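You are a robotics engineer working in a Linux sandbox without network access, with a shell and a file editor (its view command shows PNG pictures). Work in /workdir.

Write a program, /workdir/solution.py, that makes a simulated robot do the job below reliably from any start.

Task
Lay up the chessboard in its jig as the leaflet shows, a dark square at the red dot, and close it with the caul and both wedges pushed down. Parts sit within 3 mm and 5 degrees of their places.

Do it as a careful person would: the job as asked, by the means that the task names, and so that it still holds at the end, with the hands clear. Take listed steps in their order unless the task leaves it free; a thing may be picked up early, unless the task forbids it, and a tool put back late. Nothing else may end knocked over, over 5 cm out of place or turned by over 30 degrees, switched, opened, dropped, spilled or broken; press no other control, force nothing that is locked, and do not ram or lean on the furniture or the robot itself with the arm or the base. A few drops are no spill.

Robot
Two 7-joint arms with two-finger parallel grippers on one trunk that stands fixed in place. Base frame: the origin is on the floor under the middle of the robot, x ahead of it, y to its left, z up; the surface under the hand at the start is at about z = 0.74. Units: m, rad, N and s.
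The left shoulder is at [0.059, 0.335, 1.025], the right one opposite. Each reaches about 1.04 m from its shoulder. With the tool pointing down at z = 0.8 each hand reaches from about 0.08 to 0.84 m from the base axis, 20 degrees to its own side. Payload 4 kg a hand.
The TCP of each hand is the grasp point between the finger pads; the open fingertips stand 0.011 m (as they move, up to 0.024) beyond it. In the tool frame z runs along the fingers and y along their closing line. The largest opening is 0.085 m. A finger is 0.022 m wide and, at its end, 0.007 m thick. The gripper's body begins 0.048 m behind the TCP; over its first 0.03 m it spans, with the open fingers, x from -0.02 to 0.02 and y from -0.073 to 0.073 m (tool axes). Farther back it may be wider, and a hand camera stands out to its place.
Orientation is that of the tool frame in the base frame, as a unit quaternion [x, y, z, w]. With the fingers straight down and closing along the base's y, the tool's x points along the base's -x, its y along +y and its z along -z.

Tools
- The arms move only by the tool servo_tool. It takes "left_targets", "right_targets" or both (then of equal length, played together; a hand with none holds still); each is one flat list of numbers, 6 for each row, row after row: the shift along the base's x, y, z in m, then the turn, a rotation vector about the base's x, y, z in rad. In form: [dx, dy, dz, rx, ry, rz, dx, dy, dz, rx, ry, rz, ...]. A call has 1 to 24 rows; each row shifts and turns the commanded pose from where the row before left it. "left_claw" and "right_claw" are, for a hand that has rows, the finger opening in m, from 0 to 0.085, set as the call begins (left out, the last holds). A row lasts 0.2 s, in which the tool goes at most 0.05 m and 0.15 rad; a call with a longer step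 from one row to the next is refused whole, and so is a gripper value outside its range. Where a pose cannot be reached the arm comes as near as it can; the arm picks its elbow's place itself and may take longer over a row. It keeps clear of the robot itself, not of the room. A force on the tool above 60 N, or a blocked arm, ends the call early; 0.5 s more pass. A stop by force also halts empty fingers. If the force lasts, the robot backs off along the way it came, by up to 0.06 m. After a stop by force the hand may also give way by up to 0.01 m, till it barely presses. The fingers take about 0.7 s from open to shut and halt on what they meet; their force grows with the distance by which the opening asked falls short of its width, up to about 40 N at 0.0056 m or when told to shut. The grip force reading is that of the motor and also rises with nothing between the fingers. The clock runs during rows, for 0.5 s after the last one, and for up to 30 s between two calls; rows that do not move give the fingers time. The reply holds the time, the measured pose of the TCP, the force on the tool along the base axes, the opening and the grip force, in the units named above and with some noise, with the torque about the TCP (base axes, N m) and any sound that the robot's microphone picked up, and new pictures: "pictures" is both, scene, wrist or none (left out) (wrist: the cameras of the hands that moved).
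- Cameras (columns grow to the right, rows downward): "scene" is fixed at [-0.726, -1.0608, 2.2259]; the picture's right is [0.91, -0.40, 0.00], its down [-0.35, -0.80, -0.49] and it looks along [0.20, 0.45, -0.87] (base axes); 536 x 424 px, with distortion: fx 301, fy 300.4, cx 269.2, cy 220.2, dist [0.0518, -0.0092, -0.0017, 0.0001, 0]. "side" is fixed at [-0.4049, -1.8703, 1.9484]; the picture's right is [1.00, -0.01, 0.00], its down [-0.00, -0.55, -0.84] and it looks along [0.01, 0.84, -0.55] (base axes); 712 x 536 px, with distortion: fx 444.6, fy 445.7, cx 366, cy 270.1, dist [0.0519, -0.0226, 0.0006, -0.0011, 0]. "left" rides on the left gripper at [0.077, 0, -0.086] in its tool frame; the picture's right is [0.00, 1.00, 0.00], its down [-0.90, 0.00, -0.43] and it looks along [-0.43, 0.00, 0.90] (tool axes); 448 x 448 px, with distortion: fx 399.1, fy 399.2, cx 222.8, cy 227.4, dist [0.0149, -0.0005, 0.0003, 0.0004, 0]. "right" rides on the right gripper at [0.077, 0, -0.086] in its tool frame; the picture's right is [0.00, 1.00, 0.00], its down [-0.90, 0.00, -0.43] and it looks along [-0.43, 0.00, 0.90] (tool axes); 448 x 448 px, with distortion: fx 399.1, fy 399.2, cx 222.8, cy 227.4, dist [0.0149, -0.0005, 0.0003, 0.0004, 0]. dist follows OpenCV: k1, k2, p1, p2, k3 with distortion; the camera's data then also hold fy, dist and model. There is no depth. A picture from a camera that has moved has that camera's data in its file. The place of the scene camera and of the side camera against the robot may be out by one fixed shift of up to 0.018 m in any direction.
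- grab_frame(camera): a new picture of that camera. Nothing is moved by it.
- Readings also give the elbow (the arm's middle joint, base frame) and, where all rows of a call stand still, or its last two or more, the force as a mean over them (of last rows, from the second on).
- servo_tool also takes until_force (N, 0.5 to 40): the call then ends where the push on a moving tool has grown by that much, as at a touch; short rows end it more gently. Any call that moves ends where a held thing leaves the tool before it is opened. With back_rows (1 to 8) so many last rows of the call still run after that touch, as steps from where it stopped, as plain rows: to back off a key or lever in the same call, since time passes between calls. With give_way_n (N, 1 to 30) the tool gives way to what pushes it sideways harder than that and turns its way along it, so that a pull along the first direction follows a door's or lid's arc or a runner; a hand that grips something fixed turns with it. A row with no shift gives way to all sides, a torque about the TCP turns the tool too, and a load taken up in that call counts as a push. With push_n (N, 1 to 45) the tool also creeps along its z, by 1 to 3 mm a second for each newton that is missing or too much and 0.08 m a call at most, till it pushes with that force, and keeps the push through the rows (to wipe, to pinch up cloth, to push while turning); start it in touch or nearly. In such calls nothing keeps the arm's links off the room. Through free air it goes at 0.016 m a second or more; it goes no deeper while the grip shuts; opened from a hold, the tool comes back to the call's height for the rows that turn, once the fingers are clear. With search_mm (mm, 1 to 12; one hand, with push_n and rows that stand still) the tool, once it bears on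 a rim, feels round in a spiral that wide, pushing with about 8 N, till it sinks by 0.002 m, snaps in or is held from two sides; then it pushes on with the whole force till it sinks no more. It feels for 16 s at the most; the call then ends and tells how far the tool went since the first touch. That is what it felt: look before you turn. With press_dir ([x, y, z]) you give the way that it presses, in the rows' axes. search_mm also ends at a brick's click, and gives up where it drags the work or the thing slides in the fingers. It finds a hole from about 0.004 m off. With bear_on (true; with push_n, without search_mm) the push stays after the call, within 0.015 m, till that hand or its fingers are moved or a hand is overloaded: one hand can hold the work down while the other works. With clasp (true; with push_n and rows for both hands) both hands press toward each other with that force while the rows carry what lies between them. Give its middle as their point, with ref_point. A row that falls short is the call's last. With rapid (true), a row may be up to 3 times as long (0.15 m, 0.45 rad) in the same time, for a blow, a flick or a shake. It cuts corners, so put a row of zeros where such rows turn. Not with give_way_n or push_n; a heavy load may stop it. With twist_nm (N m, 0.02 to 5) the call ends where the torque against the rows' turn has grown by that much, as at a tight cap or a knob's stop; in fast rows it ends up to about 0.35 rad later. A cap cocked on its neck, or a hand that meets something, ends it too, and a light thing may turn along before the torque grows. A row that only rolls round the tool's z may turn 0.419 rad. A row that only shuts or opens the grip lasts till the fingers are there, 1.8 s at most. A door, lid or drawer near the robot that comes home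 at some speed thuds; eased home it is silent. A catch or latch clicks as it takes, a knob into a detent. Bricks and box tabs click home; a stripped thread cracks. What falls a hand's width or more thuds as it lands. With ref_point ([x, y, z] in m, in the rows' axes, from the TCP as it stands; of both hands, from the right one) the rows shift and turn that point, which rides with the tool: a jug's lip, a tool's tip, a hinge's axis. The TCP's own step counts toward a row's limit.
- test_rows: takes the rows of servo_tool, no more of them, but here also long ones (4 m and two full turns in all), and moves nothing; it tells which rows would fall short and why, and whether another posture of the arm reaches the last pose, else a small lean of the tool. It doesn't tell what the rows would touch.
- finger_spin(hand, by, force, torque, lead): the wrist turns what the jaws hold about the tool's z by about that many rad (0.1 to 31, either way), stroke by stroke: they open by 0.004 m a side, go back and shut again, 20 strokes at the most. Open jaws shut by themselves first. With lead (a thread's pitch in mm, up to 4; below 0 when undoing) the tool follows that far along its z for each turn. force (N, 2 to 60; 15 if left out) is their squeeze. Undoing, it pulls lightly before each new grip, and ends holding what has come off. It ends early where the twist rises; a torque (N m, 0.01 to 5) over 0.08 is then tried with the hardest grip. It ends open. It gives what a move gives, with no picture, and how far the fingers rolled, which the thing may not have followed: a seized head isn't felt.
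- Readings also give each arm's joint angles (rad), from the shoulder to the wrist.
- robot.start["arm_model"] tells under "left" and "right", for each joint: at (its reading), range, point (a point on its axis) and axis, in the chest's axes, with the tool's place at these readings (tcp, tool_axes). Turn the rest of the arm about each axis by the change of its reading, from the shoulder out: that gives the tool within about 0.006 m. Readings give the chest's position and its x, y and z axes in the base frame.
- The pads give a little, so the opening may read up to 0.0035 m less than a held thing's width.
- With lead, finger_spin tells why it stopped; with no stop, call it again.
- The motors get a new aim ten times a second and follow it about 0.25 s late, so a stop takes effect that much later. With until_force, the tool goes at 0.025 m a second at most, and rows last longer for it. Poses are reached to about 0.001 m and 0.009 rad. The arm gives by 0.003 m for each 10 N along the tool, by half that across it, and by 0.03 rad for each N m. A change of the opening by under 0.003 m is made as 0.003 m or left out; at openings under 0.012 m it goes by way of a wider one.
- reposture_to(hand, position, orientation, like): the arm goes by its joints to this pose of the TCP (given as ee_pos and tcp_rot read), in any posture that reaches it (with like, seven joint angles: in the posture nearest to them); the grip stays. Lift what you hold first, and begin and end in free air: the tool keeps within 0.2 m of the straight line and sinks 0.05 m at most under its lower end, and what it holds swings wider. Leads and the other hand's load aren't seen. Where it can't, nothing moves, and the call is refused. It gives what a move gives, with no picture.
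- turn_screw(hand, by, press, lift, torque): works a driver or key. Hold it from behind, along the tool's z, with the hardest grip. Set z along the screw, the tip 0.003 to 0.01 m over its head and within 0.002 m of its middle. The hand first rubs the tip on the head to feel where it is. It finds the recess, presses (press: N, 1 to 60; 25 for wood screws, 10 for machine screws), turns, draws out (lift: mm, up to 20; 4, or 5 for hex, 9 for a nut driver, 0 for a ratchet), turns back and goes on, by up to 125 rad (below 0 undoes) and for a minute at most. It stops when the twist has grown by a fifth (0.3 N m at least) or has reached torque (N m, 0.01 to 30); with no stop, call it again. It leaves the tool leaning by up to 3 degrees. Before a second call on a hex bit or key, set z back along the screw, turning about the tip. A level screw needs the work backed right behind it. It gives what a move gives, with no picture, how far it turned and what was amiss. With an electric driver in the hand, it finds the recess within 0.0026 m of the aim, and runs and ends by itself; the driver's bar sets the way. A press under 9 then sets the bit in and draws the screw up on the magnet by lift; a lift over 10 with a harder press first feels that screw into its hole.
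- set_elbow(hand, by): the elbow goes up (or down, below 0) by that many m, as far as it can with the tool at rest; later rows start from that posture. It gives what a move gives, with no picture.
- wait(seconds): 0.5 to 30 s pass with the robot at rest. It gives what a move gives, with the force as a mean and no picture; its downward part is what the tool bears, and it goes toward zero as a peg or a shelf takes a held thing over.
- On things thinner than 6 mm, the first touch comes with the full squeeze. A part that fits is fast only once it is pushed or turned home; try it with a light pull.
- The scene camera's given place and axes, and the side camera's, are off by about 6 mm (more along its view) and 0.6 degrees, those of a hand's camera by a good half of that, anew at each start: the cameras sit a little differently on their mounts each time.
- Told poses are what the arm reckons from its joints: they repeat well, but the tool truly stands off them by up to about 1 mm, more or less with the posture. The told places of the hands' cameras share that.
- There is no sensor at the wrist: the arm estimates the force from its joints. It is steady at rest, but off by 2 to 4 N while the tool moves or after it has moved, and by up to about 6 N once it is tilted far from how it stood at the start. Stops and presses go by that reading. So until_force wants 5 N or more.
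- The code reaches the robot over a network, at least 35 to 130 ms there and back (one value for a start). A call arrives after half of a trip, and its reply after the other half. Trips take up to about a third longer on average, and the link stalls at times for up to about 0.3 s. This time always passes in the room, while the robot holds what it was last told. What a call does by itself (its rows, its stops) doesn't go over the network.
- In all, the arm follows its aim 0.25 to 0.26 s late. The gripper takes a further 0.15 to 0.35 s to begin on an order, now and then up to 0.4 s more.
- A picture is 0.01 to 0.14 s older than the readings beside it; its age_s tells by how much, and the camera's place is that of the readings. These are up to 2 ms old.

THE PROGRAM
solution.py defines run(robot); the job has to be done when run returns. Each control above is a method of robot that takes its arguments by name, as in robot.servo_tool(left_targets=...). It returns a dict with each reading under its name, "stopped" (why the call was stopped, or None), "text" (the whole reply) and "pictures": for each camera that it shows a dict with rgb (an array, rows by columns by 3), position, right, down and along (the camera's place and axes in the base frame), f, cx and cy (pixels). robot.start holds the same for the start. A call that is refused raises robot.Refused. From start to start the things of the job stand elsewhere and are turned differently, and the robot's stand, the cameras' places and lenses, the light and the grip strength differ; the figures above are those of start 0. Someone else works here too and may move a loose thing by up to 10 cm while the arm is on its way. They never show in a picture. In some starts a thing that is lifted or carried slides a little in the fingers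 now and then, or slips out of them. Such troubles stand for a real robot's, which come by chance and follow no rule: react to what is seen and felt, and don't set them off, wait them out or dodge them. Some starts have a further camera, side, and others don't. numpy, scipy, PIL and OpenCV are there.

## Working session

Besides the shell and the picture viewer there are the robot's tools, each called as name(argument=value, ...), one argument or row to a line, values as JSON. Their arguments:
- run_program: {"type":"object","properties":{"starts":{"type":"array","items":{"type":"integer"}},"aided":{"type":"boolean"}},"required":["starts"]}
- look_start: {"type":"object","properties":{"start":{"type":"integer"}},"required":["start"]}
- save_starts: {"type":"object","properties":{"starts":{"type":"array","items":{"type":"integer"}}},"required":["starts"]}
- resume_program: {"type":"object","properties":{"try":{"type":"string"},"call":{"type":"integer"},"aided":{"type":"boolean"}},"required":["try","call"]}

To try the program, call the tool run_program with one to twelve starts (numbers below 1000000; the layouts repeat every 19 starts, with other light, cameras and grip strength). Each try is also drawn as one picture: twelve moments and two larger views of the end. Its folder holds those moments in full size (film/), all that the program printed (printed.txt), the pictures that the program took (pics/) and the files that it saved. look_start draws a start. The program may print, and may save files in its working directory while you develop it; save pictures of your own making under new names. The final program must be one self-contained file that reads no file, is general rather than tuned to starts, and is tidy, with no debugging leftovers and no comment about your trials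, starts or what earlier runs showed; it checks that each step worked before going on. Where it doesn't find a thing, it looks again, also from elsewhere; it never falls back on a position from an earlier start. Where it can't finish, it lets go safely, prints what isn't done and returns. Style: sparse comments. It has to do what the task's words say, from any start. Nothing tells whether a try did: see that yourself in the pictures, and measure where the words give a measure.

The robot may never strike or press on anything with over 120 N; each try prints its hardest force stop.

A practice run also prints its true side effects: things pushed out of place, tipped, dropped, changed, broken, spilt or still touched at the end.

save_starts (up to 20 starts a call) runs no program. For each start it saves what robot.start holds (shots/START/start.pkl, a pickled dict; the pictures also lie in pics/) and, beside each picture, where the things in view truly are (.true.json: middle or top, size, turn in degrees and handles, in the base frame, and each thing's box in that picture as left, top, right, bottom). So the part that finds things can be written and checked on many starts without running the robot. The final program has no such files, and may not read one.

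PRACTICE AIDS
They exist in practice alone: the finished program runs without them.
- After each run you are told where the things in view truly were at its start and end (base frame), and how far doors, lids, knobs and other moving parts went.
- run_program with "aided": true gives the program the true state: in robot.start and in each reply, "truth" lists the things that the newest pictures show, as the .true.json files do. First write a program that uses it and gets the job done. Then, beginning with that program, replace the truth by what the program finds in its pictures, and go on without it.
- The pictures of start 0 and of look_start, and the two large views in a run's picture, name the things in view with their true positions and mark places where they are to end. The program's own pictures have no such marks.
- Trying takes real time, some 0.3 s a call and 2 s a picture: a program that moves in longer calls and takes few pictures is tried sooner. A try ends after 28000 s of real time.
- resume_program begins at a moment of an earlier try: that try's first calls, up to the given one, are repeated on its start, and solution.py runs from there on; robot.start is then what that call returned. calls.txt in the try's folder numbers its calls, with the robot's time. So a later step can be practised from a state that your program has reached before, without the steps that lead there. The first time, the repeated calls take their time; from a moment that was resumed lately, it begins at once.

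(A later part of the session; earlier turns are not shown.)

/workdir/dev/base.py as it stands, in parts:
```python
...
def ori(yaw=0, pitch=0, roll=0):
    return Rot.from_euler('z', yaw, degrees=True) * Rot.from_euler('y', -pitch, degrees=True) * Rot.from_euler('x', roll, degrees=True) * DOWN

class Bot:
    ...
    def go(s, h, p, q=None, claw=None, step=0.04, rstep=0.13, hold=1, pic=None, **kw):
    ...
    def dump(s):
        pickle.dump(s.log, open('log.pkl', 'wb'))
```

View /workdir/view/a.png

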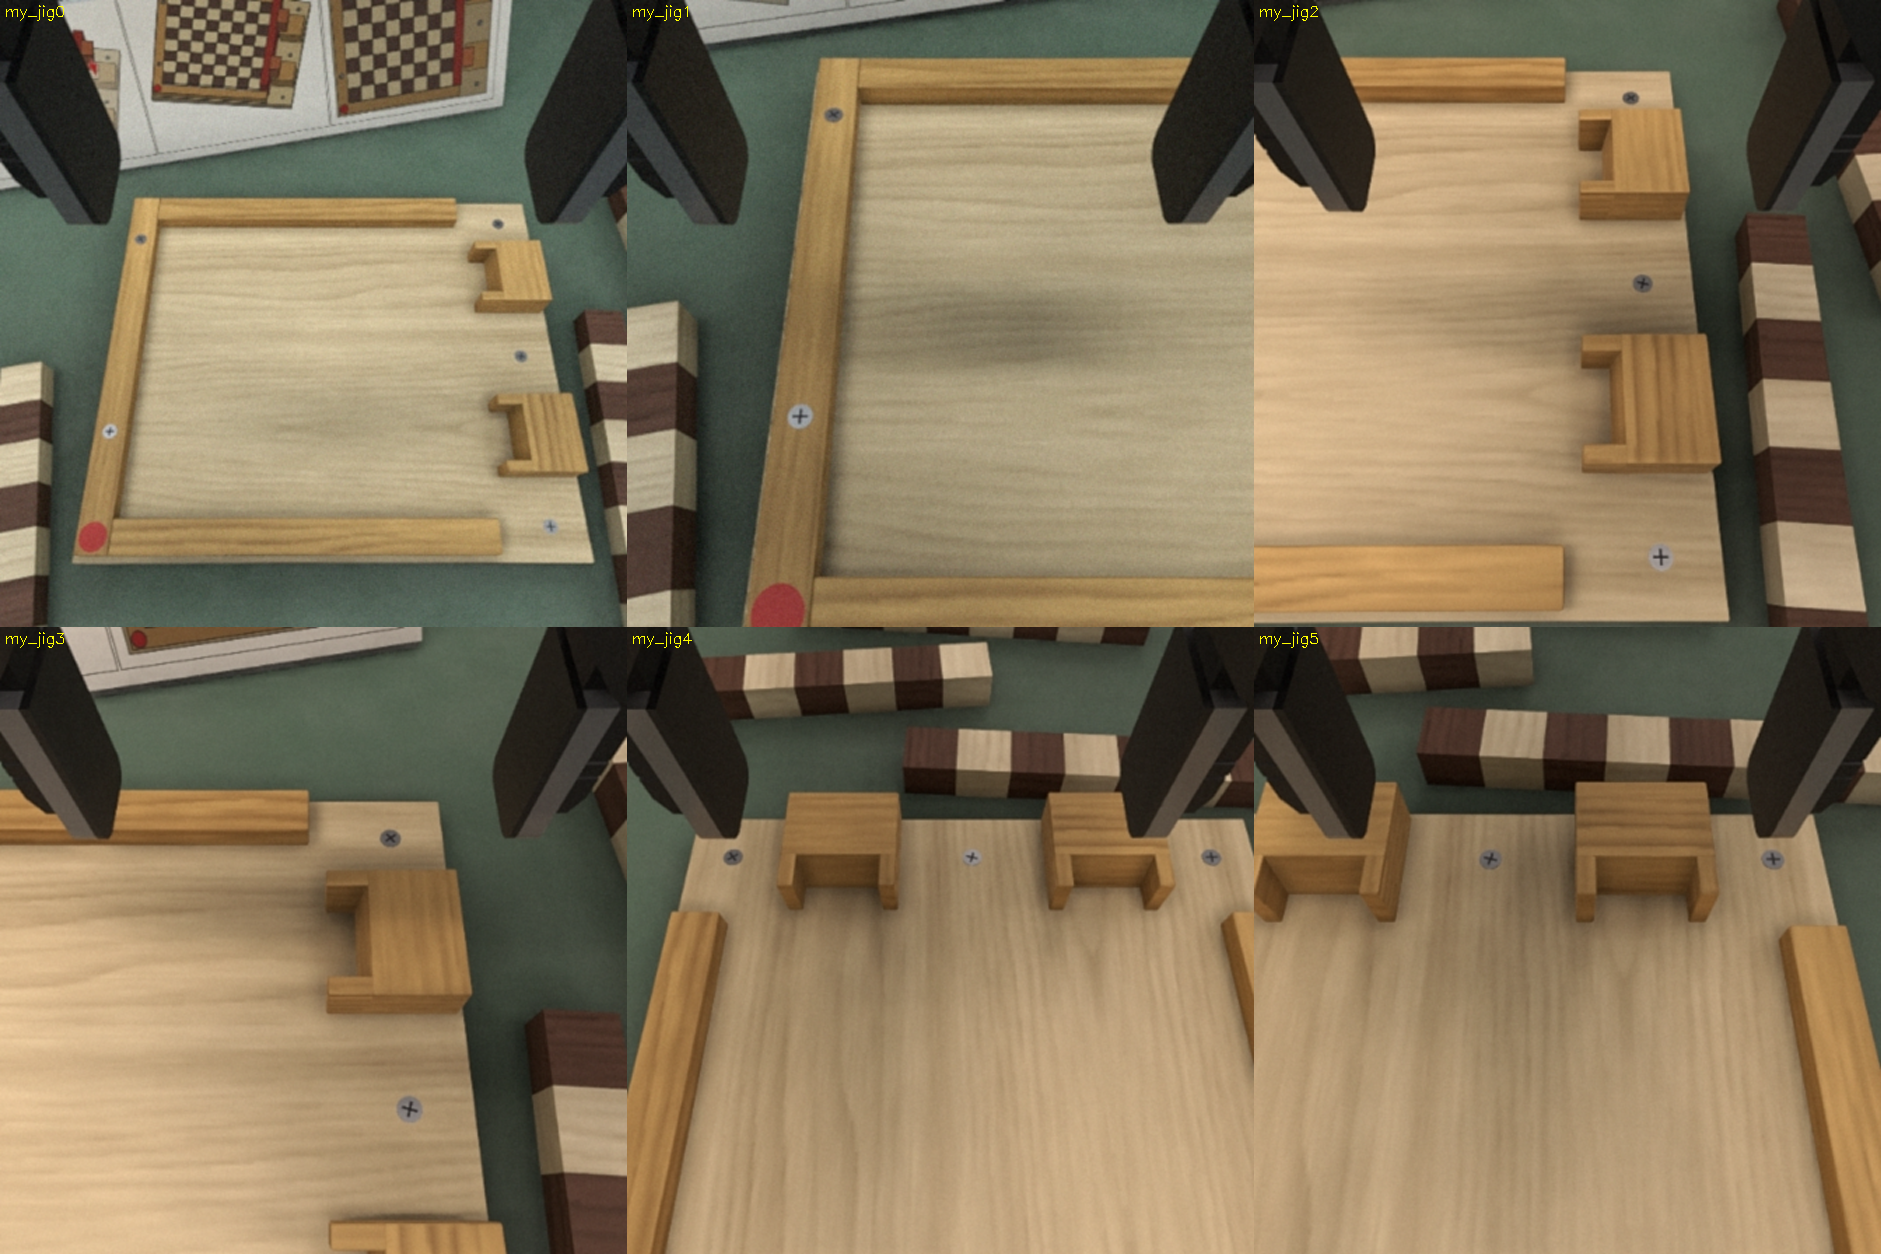

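View /workdir/view/b.png

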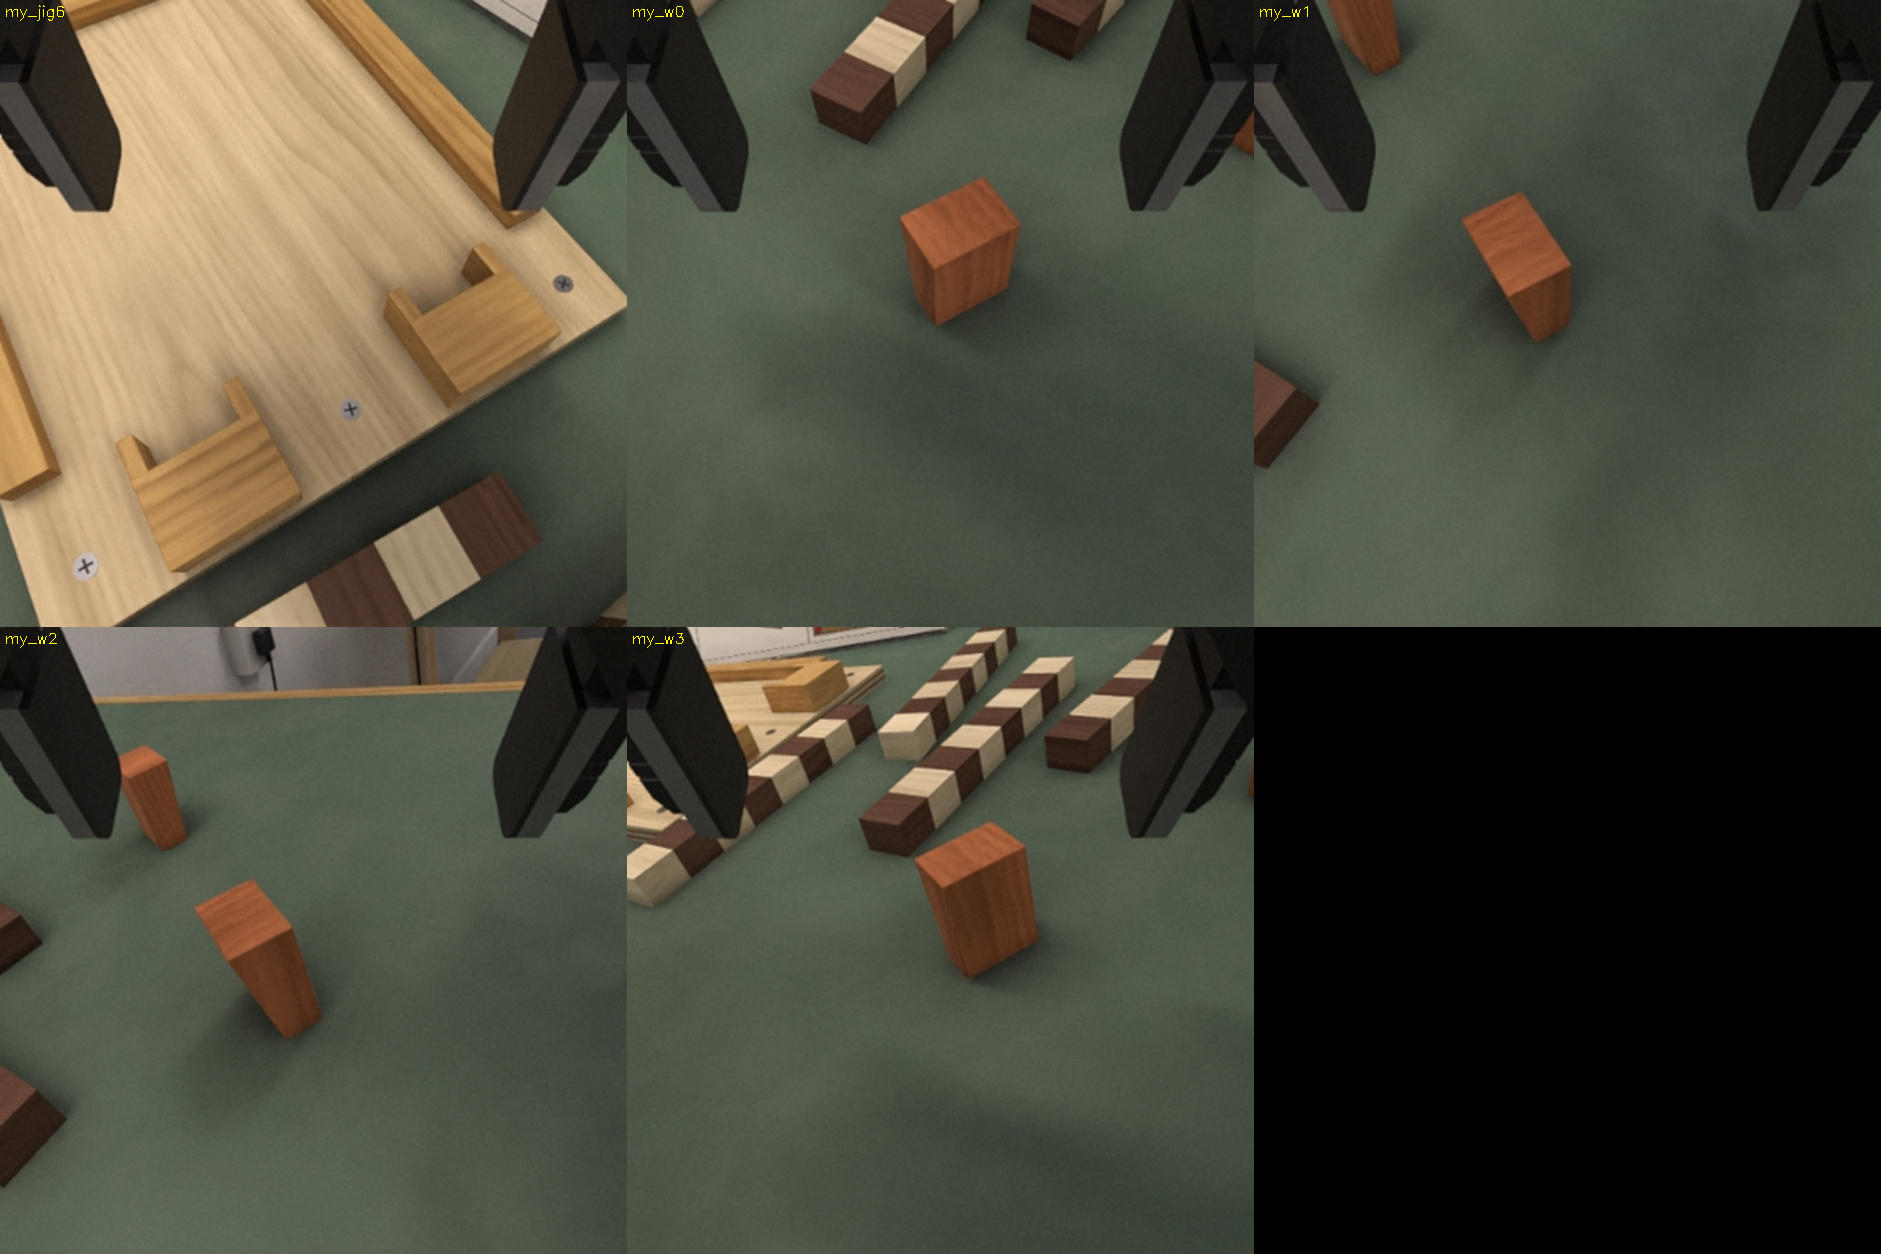

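View /workdir/runs/002_start0/film.png

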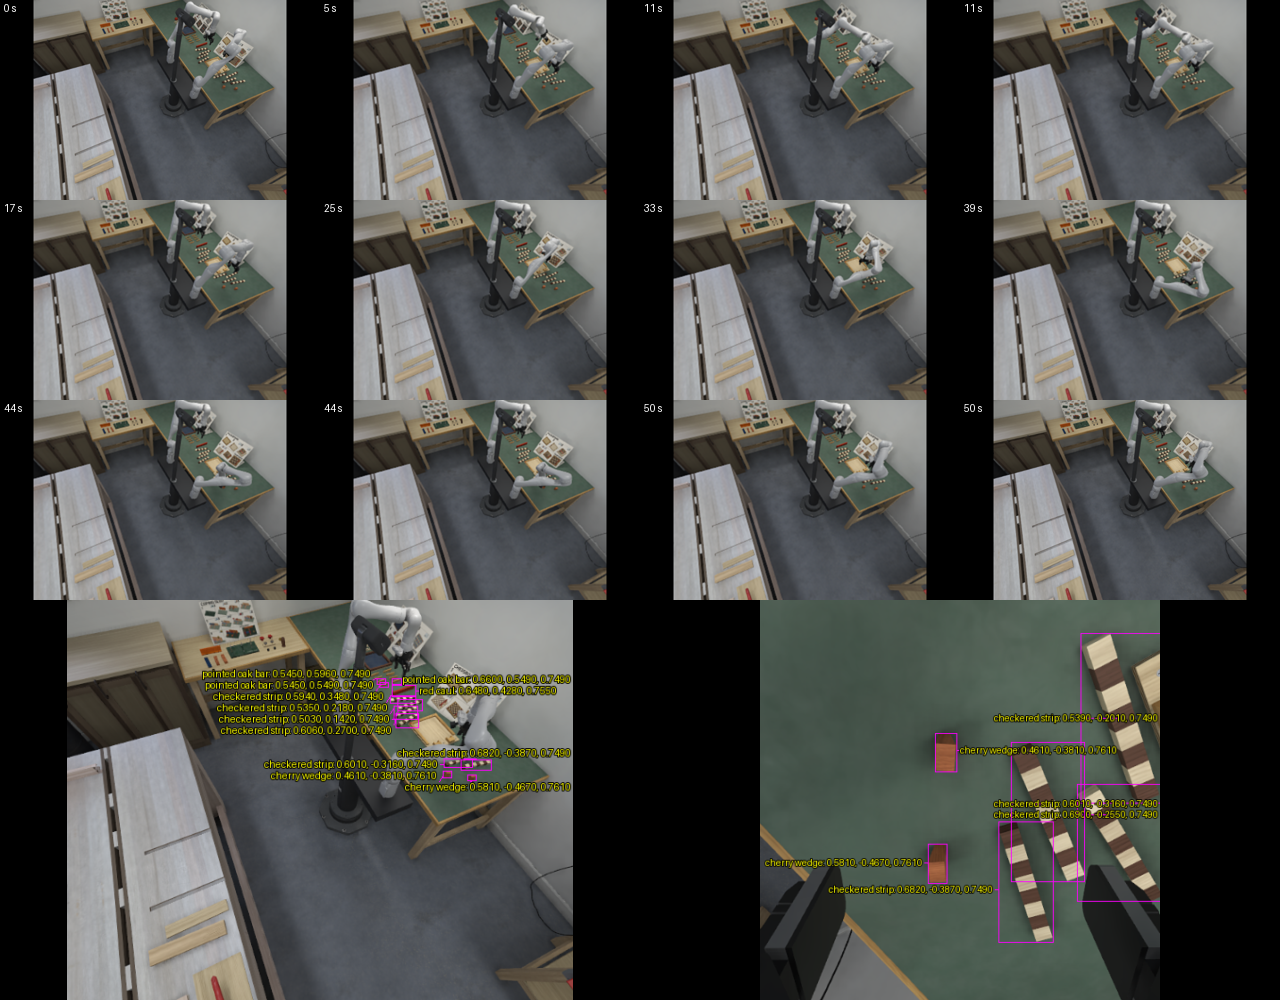

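```bash
cd /workdir; cat > dev/tri.py <<'E'
import pickle, numpy as np, cv2
from scipy.optimize import least_squares
from scipy.spatial.transform import Rotation as Rot
log=pickle.load(open('runs/002_start0/log.pkl','rb'))
P={n:(h,L['pictures'][h]) for n,h,L in log}
off={'jig0':(0,0),'jig1':(627,0),'jig2':(1254,0),'jig3':(0,627),'jig4':(627,627),'jig5':(1254,627),'jig6':(0,0),'w0':(627,0),'w1':(1254,0),'w2':(0,627),'w3':(627,627)}
def px(n,x,y):
    ox,oy=off[n]; return np.array([447-((x-ox+.5)/1.4-.5),447-((y-oy+.5)/1.4-.5)])
obs={
'screw_far':[('jig0',498,224),('jig2',1631,98),('jig3',390,838),('jig4',733,857),('jig6',563,284)],
'screw_mid':[('jig0',521,356),('jig2',1642,283),('jig3',409,1109),('jig4',972,857),('jig5',1490,859),('jig6',351,409)],
'screw_near':[('jig0',550,526),('jig2',1661,557),('jig4',1211,857),('jig5',1772,859),('jig6',86,566)],
'farrail_tf':[('jig0',455,199),('jig2',1565,59),('jig3',309,791),('jig4',672,913)],
'farrail_tn':[('jig0',457,216),('jig2',1566,86),('jig3',309,829),('jig4',720,913),('jig6',512,217)],
'farrail_bn':[('jig2',1564,102),('jig3',308,844),('jig4',727,922),('jig6',507,228)],
'nearrail_tf':[('jig0',499,519),('jig2',1563,546),('jig5',1788,927),('jig6',53,467)],
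'nearrail_tn':[('jig0',504,553),('jig2',1564,610),('jig5',1846,927)],
'plate_fr':[('jig0',522,204),('jig2',1669,72),('jig3',438,802)],
'plate_nr':[('jig0',594,562),('jig2',1729,620),('jig4',1246,819),('jig5',1815,815)],
'fp_tip_f':[('jig0',470,242),('jig2',1579,110),('jig3',327,871),('jig4',778,884),('jig6',483,242)],
'fp_tip_n':[('jig0',477,299),('jig2',1580,193),('jig3',327,995),('jig4',901,884),('jig5',1396,890),('jig6',386,296)],
'fp_back_f':[('jig0',541,240),('jig2',1681,109),('jig3',457,869),('jig4',790,793),('jig6',560,329)],
'fp_back_n':[('jig0',552,297),('jig2',1689,192),('jig3',471,991),('jig4',900,793),('jig5',1396,783),('jig6',460,392)],
'fp_in_f':[('jig3',368,884),('jig4',797,854),('jig6',496,277)],
'fp_in_n':[('jig3',372,977),('jig4',884,854),('jig6',419,317)],
'np_tip_f':[('jig0',491,395),('jig2',1582,336),('jig4',1053,884),('jig5',1575,890),('jig6',239,377)],
'np_tip_n':[('jig0',502,470),('jig2',1583,465),('jig4',1174,884),('jig5',1718,890),('jig6',117,443)],
'np_back_f':[('jig0',573,393),('jig2',1707,334),('jig4',1049,793),('jig5',1577,783),('jig6',301,494)],
'np_back_n':[('jig0',588,468),('jig2',1721,462),('jig5',1705,783),('jig6',174,572)],
'lscrew_far':[('jig0',141,239),('jig1',833,115)],
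'lscrew_near':[('jig0',110,431),('jig1',800,416)],
'dot':[('jig0',92,537),('jig1',778,609)],
'fence_fl':[('jig0',135,198),('jig1',821,58)],
'fence_fr':[('jig0',159,198),('jig1',860,58)],
'in_far_top':[('jig0',158,215),('jig1',859,88)],
'in_far_bot':[('jig0',158,226),('jig1',860,104)],
'in_near_top':[('jig0',112,518),('jig1',815,577)],
'wA':[('w0',901,217),('w1',1507,295),('w2',229,961),('w3',916,859)],
'wB':[('w0',983,177),('w1',1462,219),('w2',195,909),('w3',991,822)],
'wC':[('w0',1020,223),('w1',1522,192),('w2',252,880),('w3',1025,846)],
'wD':[('w0',934,268),('w1',1571,264),('w2',291,925),('w3',945,888)],
'wDb':[('w0',937,325),('w1',1569,326),('w2',321,1020),('w3',970,979)],
'wCb':[('w0',1008,288),('w3',1038,942)],
'wAb':[('w1',1537,343),('w2',288,1039)],
}
def proj(p,X,c):
    R=np.array([p['right'],p['down'],p['along']])
    q=Rot.from_rotvec(c[3:]).apply(R@(X-p['position'])+c[:3])
    x,y=q[0]/q[2],q[1]/q[2]; r=x*x+y*y; k=p['dist']
    g=1+k[0]*r+k[1]*r*r
    return np.array([p['f']*(x*g+2*k[2]*x*y+k[3]*(r+2*x*x))+p['cx'],p['fy']*(y*g+k[2]*(r+2*y*y)+2*k[3]*x*y)+p['cy']])
names=list(obs)
def res(v):
    c={'left':v[:6],'right':v[6:12]}; out=[]
    for i,n in enumerate(names):
        X=v[12+3*i:15+3*i]
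        for im,x,y in obs[n]:
            h,p=P[im]; out+=list(proj(p,X,c[h])-px(im,x,y))
    out+=list(v[:12]/np.array([.003]*3+[.005]*3+[.003]*3+[.005]*3))
    return np.array(out)
v0=np.r_[np.zeros(12),np.concatenate([[0.6,-0.05,0.75] if n[0]!='w' else [0.46,-0.38,0.76] for n in names])]
s=least_squares(res,v0,loss='soft_l1',x_scale=0.001)
print('rms',np.sqrt(np.mean(s.fun**2)),(s.x[:12]*1000).round(1))
for i,n in enumerate(names): print(n.ljust(12),(s.x[12+3*i:15+3*i]*1000).round(1))
E
python dev/tri.py
```

```text
rms 1.0093173540259766 [-3.9 -1.3 -3.7  8.2  4.7 -1.7  1.5  1.9  7.2  1.5 -1.1 -2.3]
screw_far    [ 705.8 -152.1  750.6]
screw_mid    [ 604.6 -151.8  750.8]
screw_near   [ 503.5 -151.7  750.7]
farrail_tf   [ 721.3 -120.5  759.7]
farrail_tn   [ 702.7 -120.4  760.6]
farrail_bn   [ 702.5 -120.   751.9]
nearrail_tf  [ 506.7 -119.9  759.6]
nearrail_tn  [ 488.8 -120.   760.4]
plate_fr     [ 722.2 -172.   751.8]
plate_nr     [ 485.3 -171.1  751.4]
fp_tip_f     [ 678.5 -126.6  770.2]
fp_tip_n     [ 633.6 -126.5  771.4]
fp_back_f    [ 678.5 -169.7  771.3]
fp_back_n    [ 635.4 -169.6  770.6]
fp_in_f      [ 673.5 -140.7  769.4]
fp_in_n      [ 639.7 -140.1  770.5]
np_tip_f     [ 574.6 -126.9  769.3]
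np_tip_n     [ 530.4 -126.6  769.9]
np_back_f    [ 573.8 -170.3  769.8]
np_back_n    [ 530.5 -170.   769.9]
lscrew_far   [684.  97. 764.]
lscrew_near  [554.6  98.4 759.8]
dot          [498.1  99.1 757.8]
fence_fl     [716.9 104.9 765.2]
fence_fr     [715.9  87.4 766.2]
in_far_top   [708.   88.8 756.8]
in_far_bot   [699.5  88.1 755.5]
in_near_top  [506.4  87.2 767.3]
wA           [ 455.1 -364.9  780.1]
wB           [ 479.4 -381.3  780.3]
wC           [ 468.1 -398.2  780.3]
wD           [ 443.4 -381.7  780.4]
wDb          [ 444.3 -381.3  737.4]
wCb          [ 468.7 -398.4  737.6]
wAb          [ 449.9 -369.3  740. ]
```

save_starts(
  starts=[19,20,21,25,31,100,1234,55555,999001],
)

```text
shots/19: start.pkl, pics/000_scene.true.json, pics/000_right.true.json, pics/000_left.true.json, pics/000_side.true.json
shots/20: start.pkl, pics/000_scene.true.json, pics/000_right.true.json, pics/000_left.true.json, pics/000_side.true.json
shots/21: start.pkl, pics/000_scene.true.json, pics/000_right.true.json, pics/000_left.true.json, pics/000_side.true.json
shots/25: start.pkl, pics/000_scene.true.json, pics/000_right.true.json, pics/000_left.true.json, pics/000_side.true.json
shots/31: start.pkl, pics/000_scene.true.json, pics/000_right.true.json, pics/000_left.true.json, pics/000_side.true.json
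shots/100: start.pkl, pics/000_scene.true.json, pics/000_right.true.json, pics/000_left.true.json, pics/000_side.true.json
shots/1234: start.pkl, pics/000_scene.true.json, pics/000_right.true.json, pics/000_left.true.json, pics/000_side.true.json
shots/55555: start.pkl, pics/000_scene.true.json, pics/000_right.true.json, pics/000_left.true.json, pics/000_side.true.json
shots/999001: start.pkl, pics/000_scene.true.json, pics/000_right.true.json, pics/000_left.true.json, pics/000_side.true.json
```

```bash
cd /workdir; python - <<'E'
import pickle, json, numpy as np, cv2
for s in [0,19,1,20,2,21,6,25,12,31,5,100,18,1234,55555,999001]:
    d=pickle.load(open(f'shots/{s}/start.pkl','rb'))
    t=json.load(open(f'shots/{s}/pics/000_scene.true.json'))
    print(s, s%19, d['left_ee_pos'], d['right_ee_pos'], list(d['pictures']), d['pictures']['left']['f'],d['pictures']['left']['cx'],d['pictures']['left']['dist'], d['pictures']['scene']['position'],[ (th['centre'],th['yaw']) for th in t['things'][:2]])
ims=[]
for s in [0,1,2,3,4,5,6,7,12,19,25,31]:
    d=pickle.load(open(f'shots/{s}/start.pkl','rb'))
    im=d['pictures']['scene']['rgb'][:,:,::-1].copy(); im=cv2.resize(im,(536,424)); cv2.putText(im,str(s),(5,25),0,0.9,(0,255,255),2); ims.append(im)
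cv2.imwrite('view/a.png',np.vstack([np.hstack(ims[i:i+3]) for i in range(0,12,3)]))
E
```

```text
0 0 [0.5114, 0.1828, 1.0132] [0.5097, -0.1887, 1.0448] ['scene', 'right', 'left', 'side'] 399.1 222.8 [ 0.0149 -0.0005  0.0003  0.0004  0.    ] [-0.726  -1.0608  2.2259] [([0.503, 0.142, 0.749], -80.0), ([0.535, 0.218, 0.749], -85.0)]
19 0 [0.4173, 0.194, 1.0931] [0.5011, -0.21, 0.9946] ['scene', 'right', 'left', 'side'] 399.1 222.8 [ 0.0149 -0.0005  0.0003  0.0004  0.    ] [-0.6242  1.0519  1.9849] [([0.503, 0.142, 0.749], -80.0), ([0.535, 0.218, 0.749], -85.0)]
1 1 [0.4381, 0.1399, 1.053] [0.4762, -0.2619, 1.0362] ['scene', 'right', 'left', 'side'] 399.1 222.8 [ 0.0149 -0.0005  0.0003  0.0004  0.    ] [-0.4482 -2.2465  2.1842] [([0.572, 0.094, 0.749], 78.0), ([0.786, 0.148, 0.749], -84.0)]
20 1 [0.5198, 0.156, 1.0363] [0.4634, -0.2836, 1.0788] ['scene', 'right', 'left', 'side'] 399.1 222.8 [ 0.0149 -0.0005  0.0003  0.0004  0.    ] [-0.2394 -1.6585  1.724 ] [([0.572, 0.094, 0.749], 78.0), ([0.786, 0.148, 0.749], -84.0)]
2 2 [0.5112, 0.1841, 1.0165] [0.4818, -0.2518, 1.0654] ['scene', 'right', 'left', 'side'] 399.1 222.8 [ 0.0149 -0.0005  0.0003  0.0004  0.    ] [-0.838  -1.0822  2.1462] [([0.618, 0.167, 0.749], -92.0), ([0.635, 0.214, 0.749], -90.0)]
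21 2 [0.4443, 0.1184, 1.0374] [0.475, -0.2636, 1.0033] ['scene', 'right', 'left', 'side'] 399.1 222.8 [ 0.0149 -0.0005  0.0003  0.0004  0.    ] [-0.3067 -1.5408  1.7899] [([0.618, 0.167, 0.749], -92.0), ([0.635, 0.214, 0.749], -90.0)]
6 6 [0.516, 0.1714, 0.9884] [0.4914, -0.2326, 1.0283] ['scene', 'right', 'left', 'side'] 399.1 222.8 [ 0.0149 -0.0005  0.0003  0.0004  0.    ] [0.1105 0.827  2.2871] [([0.694, 0.158, 0.749], -85.0), ([0.605, 0.217, 0.749], -88.0)]
25 6 [0.4873, 0.2408, 1.0534] [0.3988, -0.6596, 0.9953] ['scene', 'right', 'left', 'side'] 399.1 222.8 [ 0.0149 -0.0005  0.0003  0.0004  0.    ] [-1.0899 -0.9541  2.0695] [([0.694, 0.158, 0.749], -85.0), ([0.605, 0.217, 0.749], -88.0)]
12 12 [0.376, 0.0172, 1.0525] [0.488, -0.3931, 1.0519] ['scene', 'right', 'left', 'side'] 399.1 222.8 [ 0.0149 -0.0005  0.0003  0.0004  0.    ] [ 0.7772 -0.7698  2.1175] [([0.546, 0.064, 0.749], -89.0), ([0.571, 0.112, 0.749], -89.0)]
31 12 [0.3762, 0.0154, 1.0161] [0.5341, -0.4445, 1.0505] ['scene', 'right', 'left', 'side'] 399.1 222.8 [ 0.0149 -0.0005  0.0003  0.0004  0.    ] [0.6235 0.3603 2.1759] [([0.546, 0.064, 0.749], -89.0), ([0.571, 0.112, 0.749], -89.0)]
5 5 [0.4908, 0.2332, 1.034] [0.5016, -0.2084, 1.04] ['scene', 'right', 'left', 'side'] 399.1 222.8 [ 0.0149 -0.0005  0.0003  0.0004  0.    ] [-0.7905  1.2841  2.2874] [([0.623, 0.248, 0.749], -90.0), ([0.458, 0.51, 0.749], -91.0)]
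100 5 [0.4152, 0.1969, 1.0852] [0.4292, -0.1647, 1.0954] ['scene', 'right', 'left', 'side'] 399.1 222.8 [ 0.0149 -0.0005  0.0003  0.0004  0.    ] [-1.0358  0.7829  2.0892] [([0.623, 0.248, 0.749], -90.0), ([0.458, 0.51, 0.749], -91.0)]
18 18 [0.4242, 0.1774, 1.0886] [0.5166, -0.1689, 0.9965] ['scene', 'right', 'left', 'side'] 399.1 222.8 [ 0.0149 -0.0005  0.0003  0.0004  0.    ] [-1.4781 -1.3157  1.9048] [([0.495, 0.24, 0.749], -73.0), ([0.776, 0.255, 0.749], -89.0)]
1234 18 [0.4268, 0.1712, 1.07] [0.5018, -0.2102, 1.0048] ['scene', 'right', 'left', 'side'] 399.1 222.8 [ 0.0149 -0.0005  0.0003  0.0004  0.    ] [0.0451 1.2637 1.8706] [([0.495, 0.24, 0.749], -73.0), ([0.776, 0.255, 0.749], -89.0)]
55555 18 [0.4737, 0.2652, 1.0596] [0.5133, -0.1767, 1.0268] ['scene', 'right', 'left', 'side'] 399.1 222.8 [ 0.0149 -0.0005  0.0003  0.0004  0.    ] [0.638  0.5406 2.2056] [([0.495, 0.24, 0.749], -73.0), ([0.776, 0.255, 0.749], -89.0)]
999001 0 [0.526, 0.1399, 1.0106] [0.4944, -0.2262, 1.0224] ['scene', 'right', 'left', 'side'] 399.1 222.8 [ 0.0149 -0.0005  0.0003  0.0004  0.    ] [ 0.7267 -0.705   2.131 ] [([0.503, 0.142, 0.749], -80.0), ([0.534, 0.218, 0.749], -85.0)]
```

View /workdir/view/a.png

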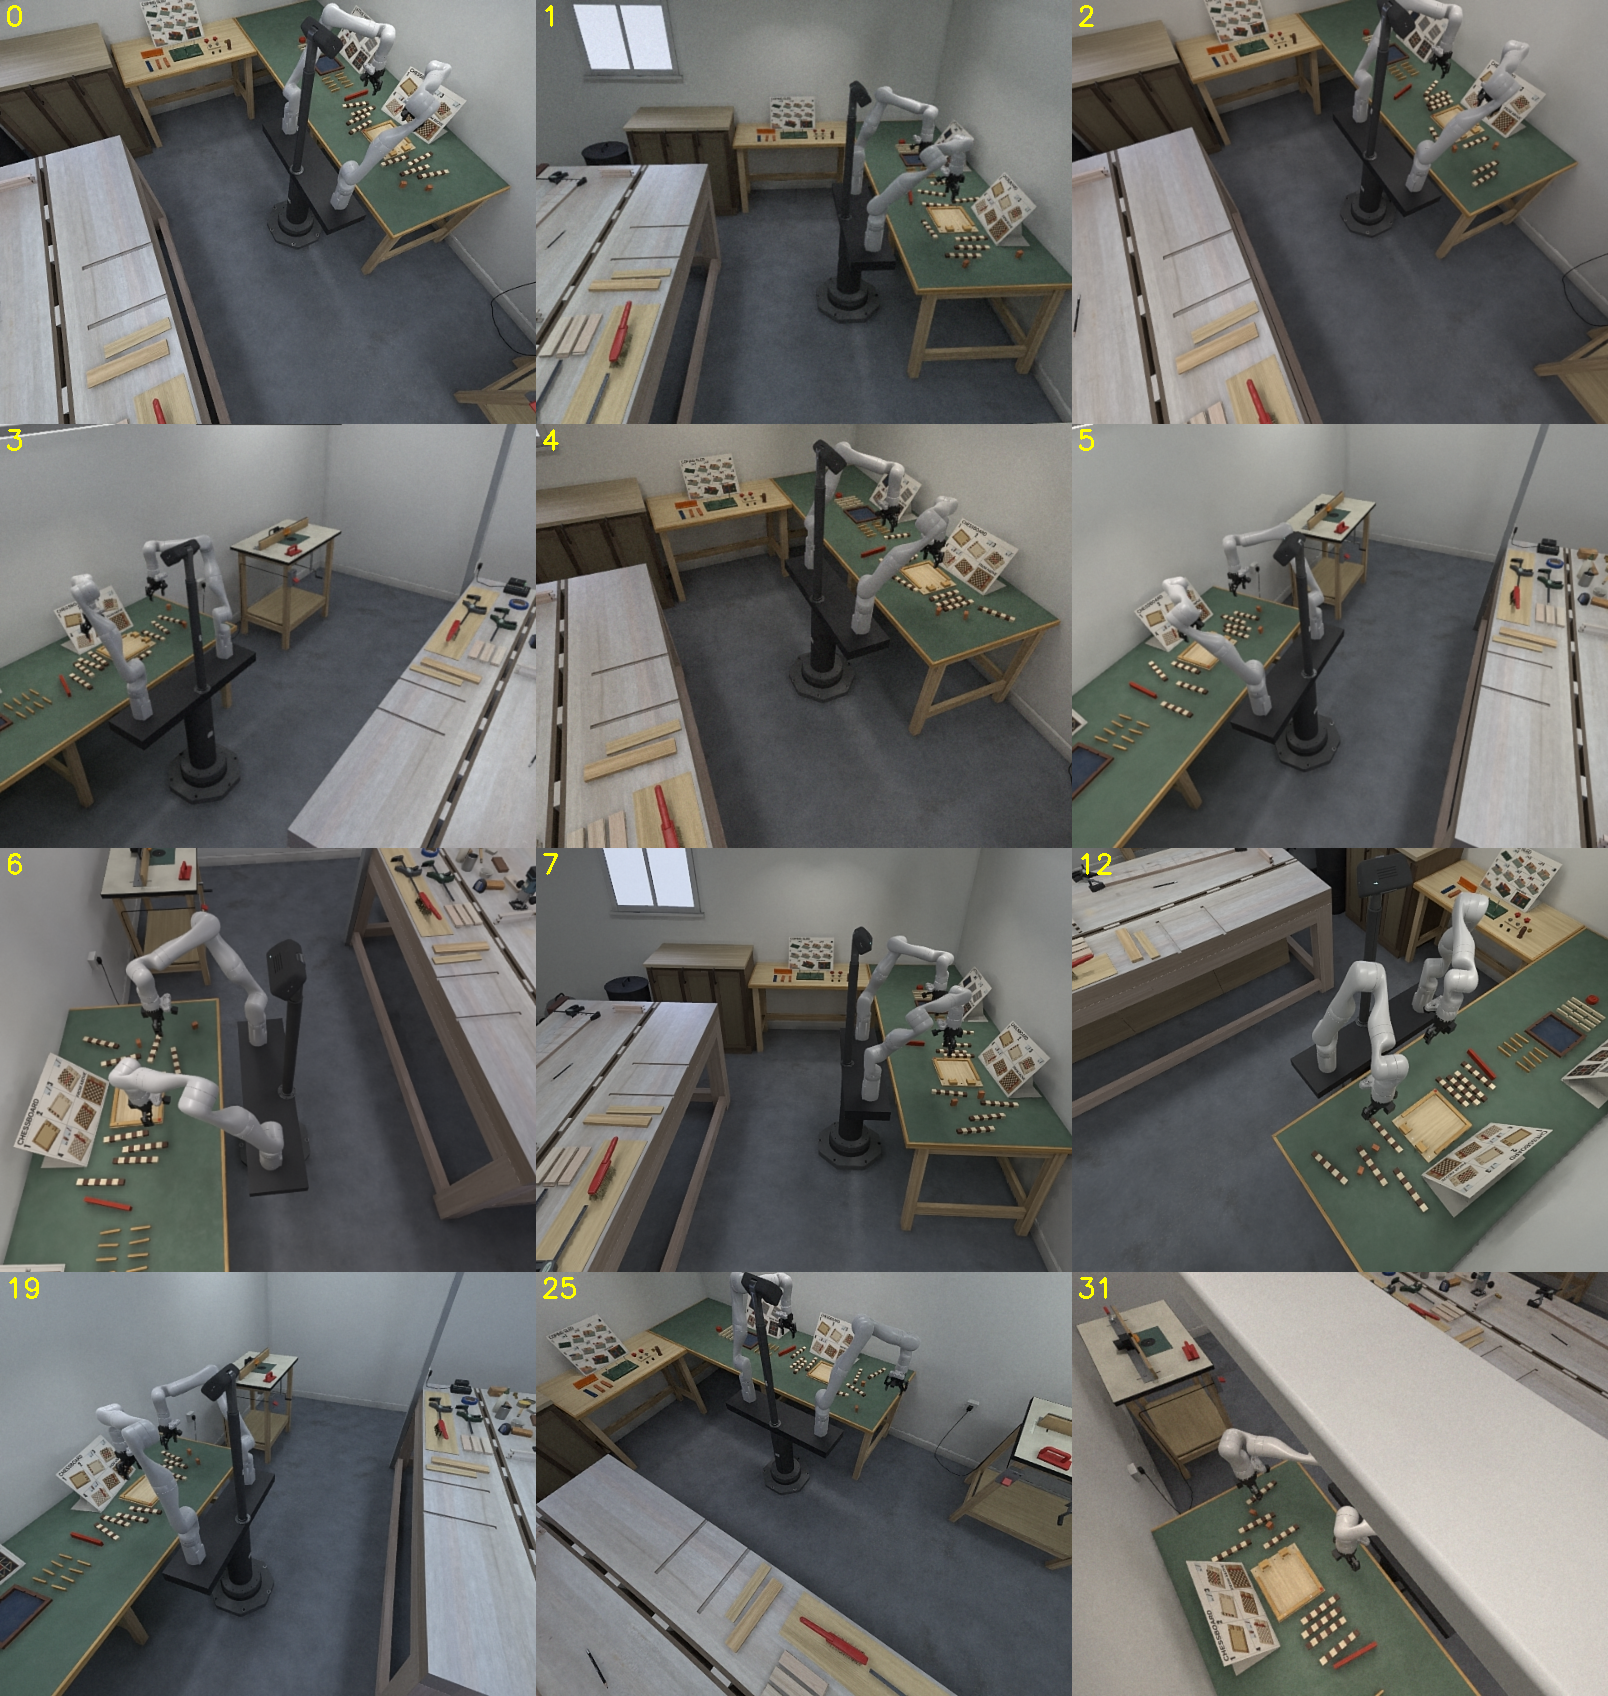

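```bash
cd /workdir; cat > dev/colstat.py <<'E'
import pickle, json, numpy as np, cv2, os
def proj(p,X):
    R=np.array([p['right'],p['down'],p['along']]); q=(X-p['position'])@R.T
    x,y=q[:,0]/q[:,2],q[:,1]/q[:,2]; r=x*x+y*y; k=p['dist']; g=1+k[0]*r+k[1]*r*r
    return np.c_[p['f']*x*g+p['cx'],p['fy']*y*g+p['cy']]
S={k:[] for k in ('table','light','dark','caul','wedge','tabledev','finger')}
for s in sorted(map(int,os.listdir('shots'))):
    d=pickle.load(open(f'shots/{s}/start.pkl','rb'))
    for h in ('left','right'):
        p=d['pictures'][h]; t=json.load(open(f'shots/{s}/pics/000_{h}.true.json'))
        im=np.log(cv2.GaussianBlur(p['rgb'].astype(np.float32),(0,0),1)+4)
        g=(im[...,1]-im[...,0]>0.08)&(p['rgb'][...,1]>45)
        ref=np.median(im[g],0); S['table'].append(ref)
        S['tabledev']+=list((im[cv2.erode(g.astype(np.uint8),np.ones((7,7)))>0]-ref)[::200])
        S['finger']+=[im[400,400]-ref,im[350,60]-ref]
        for th in t['things']:
            c=np.array(th['centre']); a=np.radians(th['yaw']); u=np.array([-np.sin(a),np.cos(a),0])
            c[2]=th['foot_top_z'][1]
            if th['name']=='checkered strip': X=c+np.outer(np.arange(-3.5,4)*.024,u); ks=['dark','light']*4
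            elif th['name']=='red caul': X=c+np.outer(np.arange(-3,4)*.024,u); ks=['caul']*7
            elif th['name']=='cherry wedge': X=c[None]; ks=['wedge']
            else: continue
            for (x,y),k in zip(proj(p,X),ks):
                if 10<x<438 and 10<y<280: S[k].append(im[int(y),int(x)]-ref)
for k,v in S.items():
    v=np.array(v); f=np.c_[v[:,1],v[:,0]-v[:,1],v[:,2]-v[:,1]]
    print(k,len(v)); 
    for n,c in zip(('G','R-G','B-G'),f.T): print('   ',n,np.percentile(c,[0,2,10,50,90,98,100]).round(2))
E
python dev/colstat.py
cat dev/base.py > solution.py; cat >> solution.py <<'E'

def run(robot):
    b = Bot(robot)
    b.go('left', [0.40, 0.45, 1.05], ori(40))
    r = robot.test_rows(right_targets=[0.4,0,-0.25,0,0,0, 0,0,0,0,0,2.0])
    print({k:v for k,v in r.items()})
    r = robot.test_rows(right_targets=[0.1,0,-0.2,0,0,0, 0,0,0,0,0,-2.0])
    print({k:v for k,v in r.items()})
    def rp(p,q,like):
        t=b.last['time_s']
        b.last=L=robot.reposture_to(hand='right', position=p, orientation=list(q.as_quat()), like=like)
        print('REPOST',L['time_s']-t,L['right_ee_pos'],L['right_tcp_rot'],L['right_joint angles'],L['right_elbow'], [l for l in L['text'].split('\n') if not l.startswith(('left_','right_','chest','time'))])
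        b.p['right']=np.array(p); b.q['right']=q
    rp([0.55,-0.4,0.9],ori(-180),[0,0.6,0,1.5,0,1.0,0])
    b.go('right',[0.55,-0.4,0.9],hold=5)
    b.go('right',[0.55,-0.4,0.82])
    b.go('right',[0.6,-0.08,0.82],ori(-90))
    b.go('right',[0.6,-0.08,0.82],ori(0))
    for i in range(4):
        b.go('right',b.p['right']+[0.0005,0,0])
    for i in range(4):
        b.go('right',b.p['right']-[0.0005,0,0])
    for i in range(3):
        b.go('right',b.p['right']-[0,0,0.005])
    b.go('right',[0.6,-0.08,0.9],ori(0))
    rp([0.55,-0.4,0.9],ori(-340),[0,0.6,0,1.5,0,1.0,-2.7])
    b.go('right',[0.55,-0.3,0.86],ori(-260))
    b.go('right',[0.55,-0.2,0.86],ori(-180))
    b.go('right',[0.55,-0.1,0.86],ori(-90))
    b.go('right',[0.6,-0.05,0.86],ori(0))
    for w in (0.085,0.06,0.04,0.03,0.024,0.016,0.0):
        b.go('right',[0.6,-0.05,0.82],ori(0),claw=w,hold=5,pic='f%02d'%(w*1000))
    b.go('right',[0.6,-0.05,0.80],ori(0))
    L=robot.servo_tool(right_targets=[0,0,-0.002,0,0,0]*20,until_force=6)
    print(L['text'],L['stopped'])
    L=robot.wait(seconds=0.5); print(L['right_ee_pos'],L['right_contact_force'])
    for i in range(5):
        L=robot.servo_tool(right_targets=[0,0,0.001,0,0,0]+[0]*12); print(L['right_ee_pos'],L['right_contact_force'])
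    L=robot.servo_tool(right_targets=[0,0,0.02,0,0,0]*4)
    b.p['right']=np.array(L['right_ee_pos'])
    # the left camera looks at the right hand
    b.go('right',[0.5,-0.05,0.95],ori(-90),claw=0.03)
    b.go('left',[0.5,0.25,0.98],ori(0,0))
    rp([0.5,-0.05,0.95],ori(0),[0,0.6,0,1.5,0,1.0,2.5])
    try:
        L=robot.reposture_to(hand='left', position=[0.5,0.2,1.0], orientation=list(ori(-90,55).as_quat()), like=[-0.7,0.6,0,1.8,1.5,1.0,0])
        print(L['left_joint angles'])
        b.p['left']=np.array([0.5,0.2,1.0]); b.q['left']=ori(-90,55)
        b.go('left',[0.5,0.2,1.0],pic='hand0')
        b.go('right',[0.5,-0.05,0.95],ori(-90))
        b.go('left',[0.5,0.2,1.0],pic='hand1')
        b.go('left',[0.5,0.12,0.95],pic='hand2')
        b.go('right',[0.5,-0.05,0.95],ori(0))
        b.go('left',[0.5,0.12,0.95],pic='hand3')
    except Exception as e: print(e)
    b.dump()
E
```

```text
table 56
    G [4.33 4.39 4.45 4.56 4.69 4.77 4.78]
    R-G [-0.21 -0.21 -0.19 -0.17 -0.13 -0.11 -0.1 ]
    B-G [-0.18 -0.17 -0.15 -0.13 -0.09 -0.08 -0.08]
light 484
    G [0.47 0.52 0.58 0.68 0.75 0.78 0.83]
    R-G [0.21 0.23 0.23 0.24 0.25 0.26 0.26]
    B-G [-0.07 -0.06 -0.05 -0.04 -0.03 -0.02 -0.01]
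dark 496
    G [-0.68 -0.53 -0.45 -0.35 -0.26 -0.21 -0.15]
    R-G [0.4  0.42 0.43 0.46 0.48 0.48 0.51]
    B-G [-0.08 -0.06 -0.06 -0.04 -0.02 -0.    0.01]
caul 32
    G [-1.24 -1.19 -1.12 -0.54 -0.49 -0.45 -0.44]
    R-G [1.04 1.04 1.05 1.09 1.19 1.19 1.2 ]
    B-G [-0.28 -0.27 -0.22 -0.13 -0.08 -0.05 -0.05]
wedge 12
    G [-0.06 -0.06 -0.03  0.07  0.09  0.12  0.12]
    R-G [0.62 0.62 0.62 0.64 0.65 0.65 0.65]
    B-G [-0.29 -0.29 -0.28 -0.27 -0.25 -0.24 -0.23]
tabledev 30573
    G [-0.57 -0.23 -0.11  0.01  0.09  0.14  0.26]
    R-G [-0.06 -0.03 -0.02  0.    0.02  0.04  0.12]
    B-G [-0.05 -0.02 -0.01  0.    0.01  0.02  0.14]
finger 112
    G [-1.52 -1.35 -1.24 -1.08 -0.93 -0.82  0.74]
    R-G [0.02 0.09 0.11 0.16 0.21 0.22 0.25]
    B-G [-0.05 -0.03 -0.01  0.03  0.08  0.12  0.21]
```

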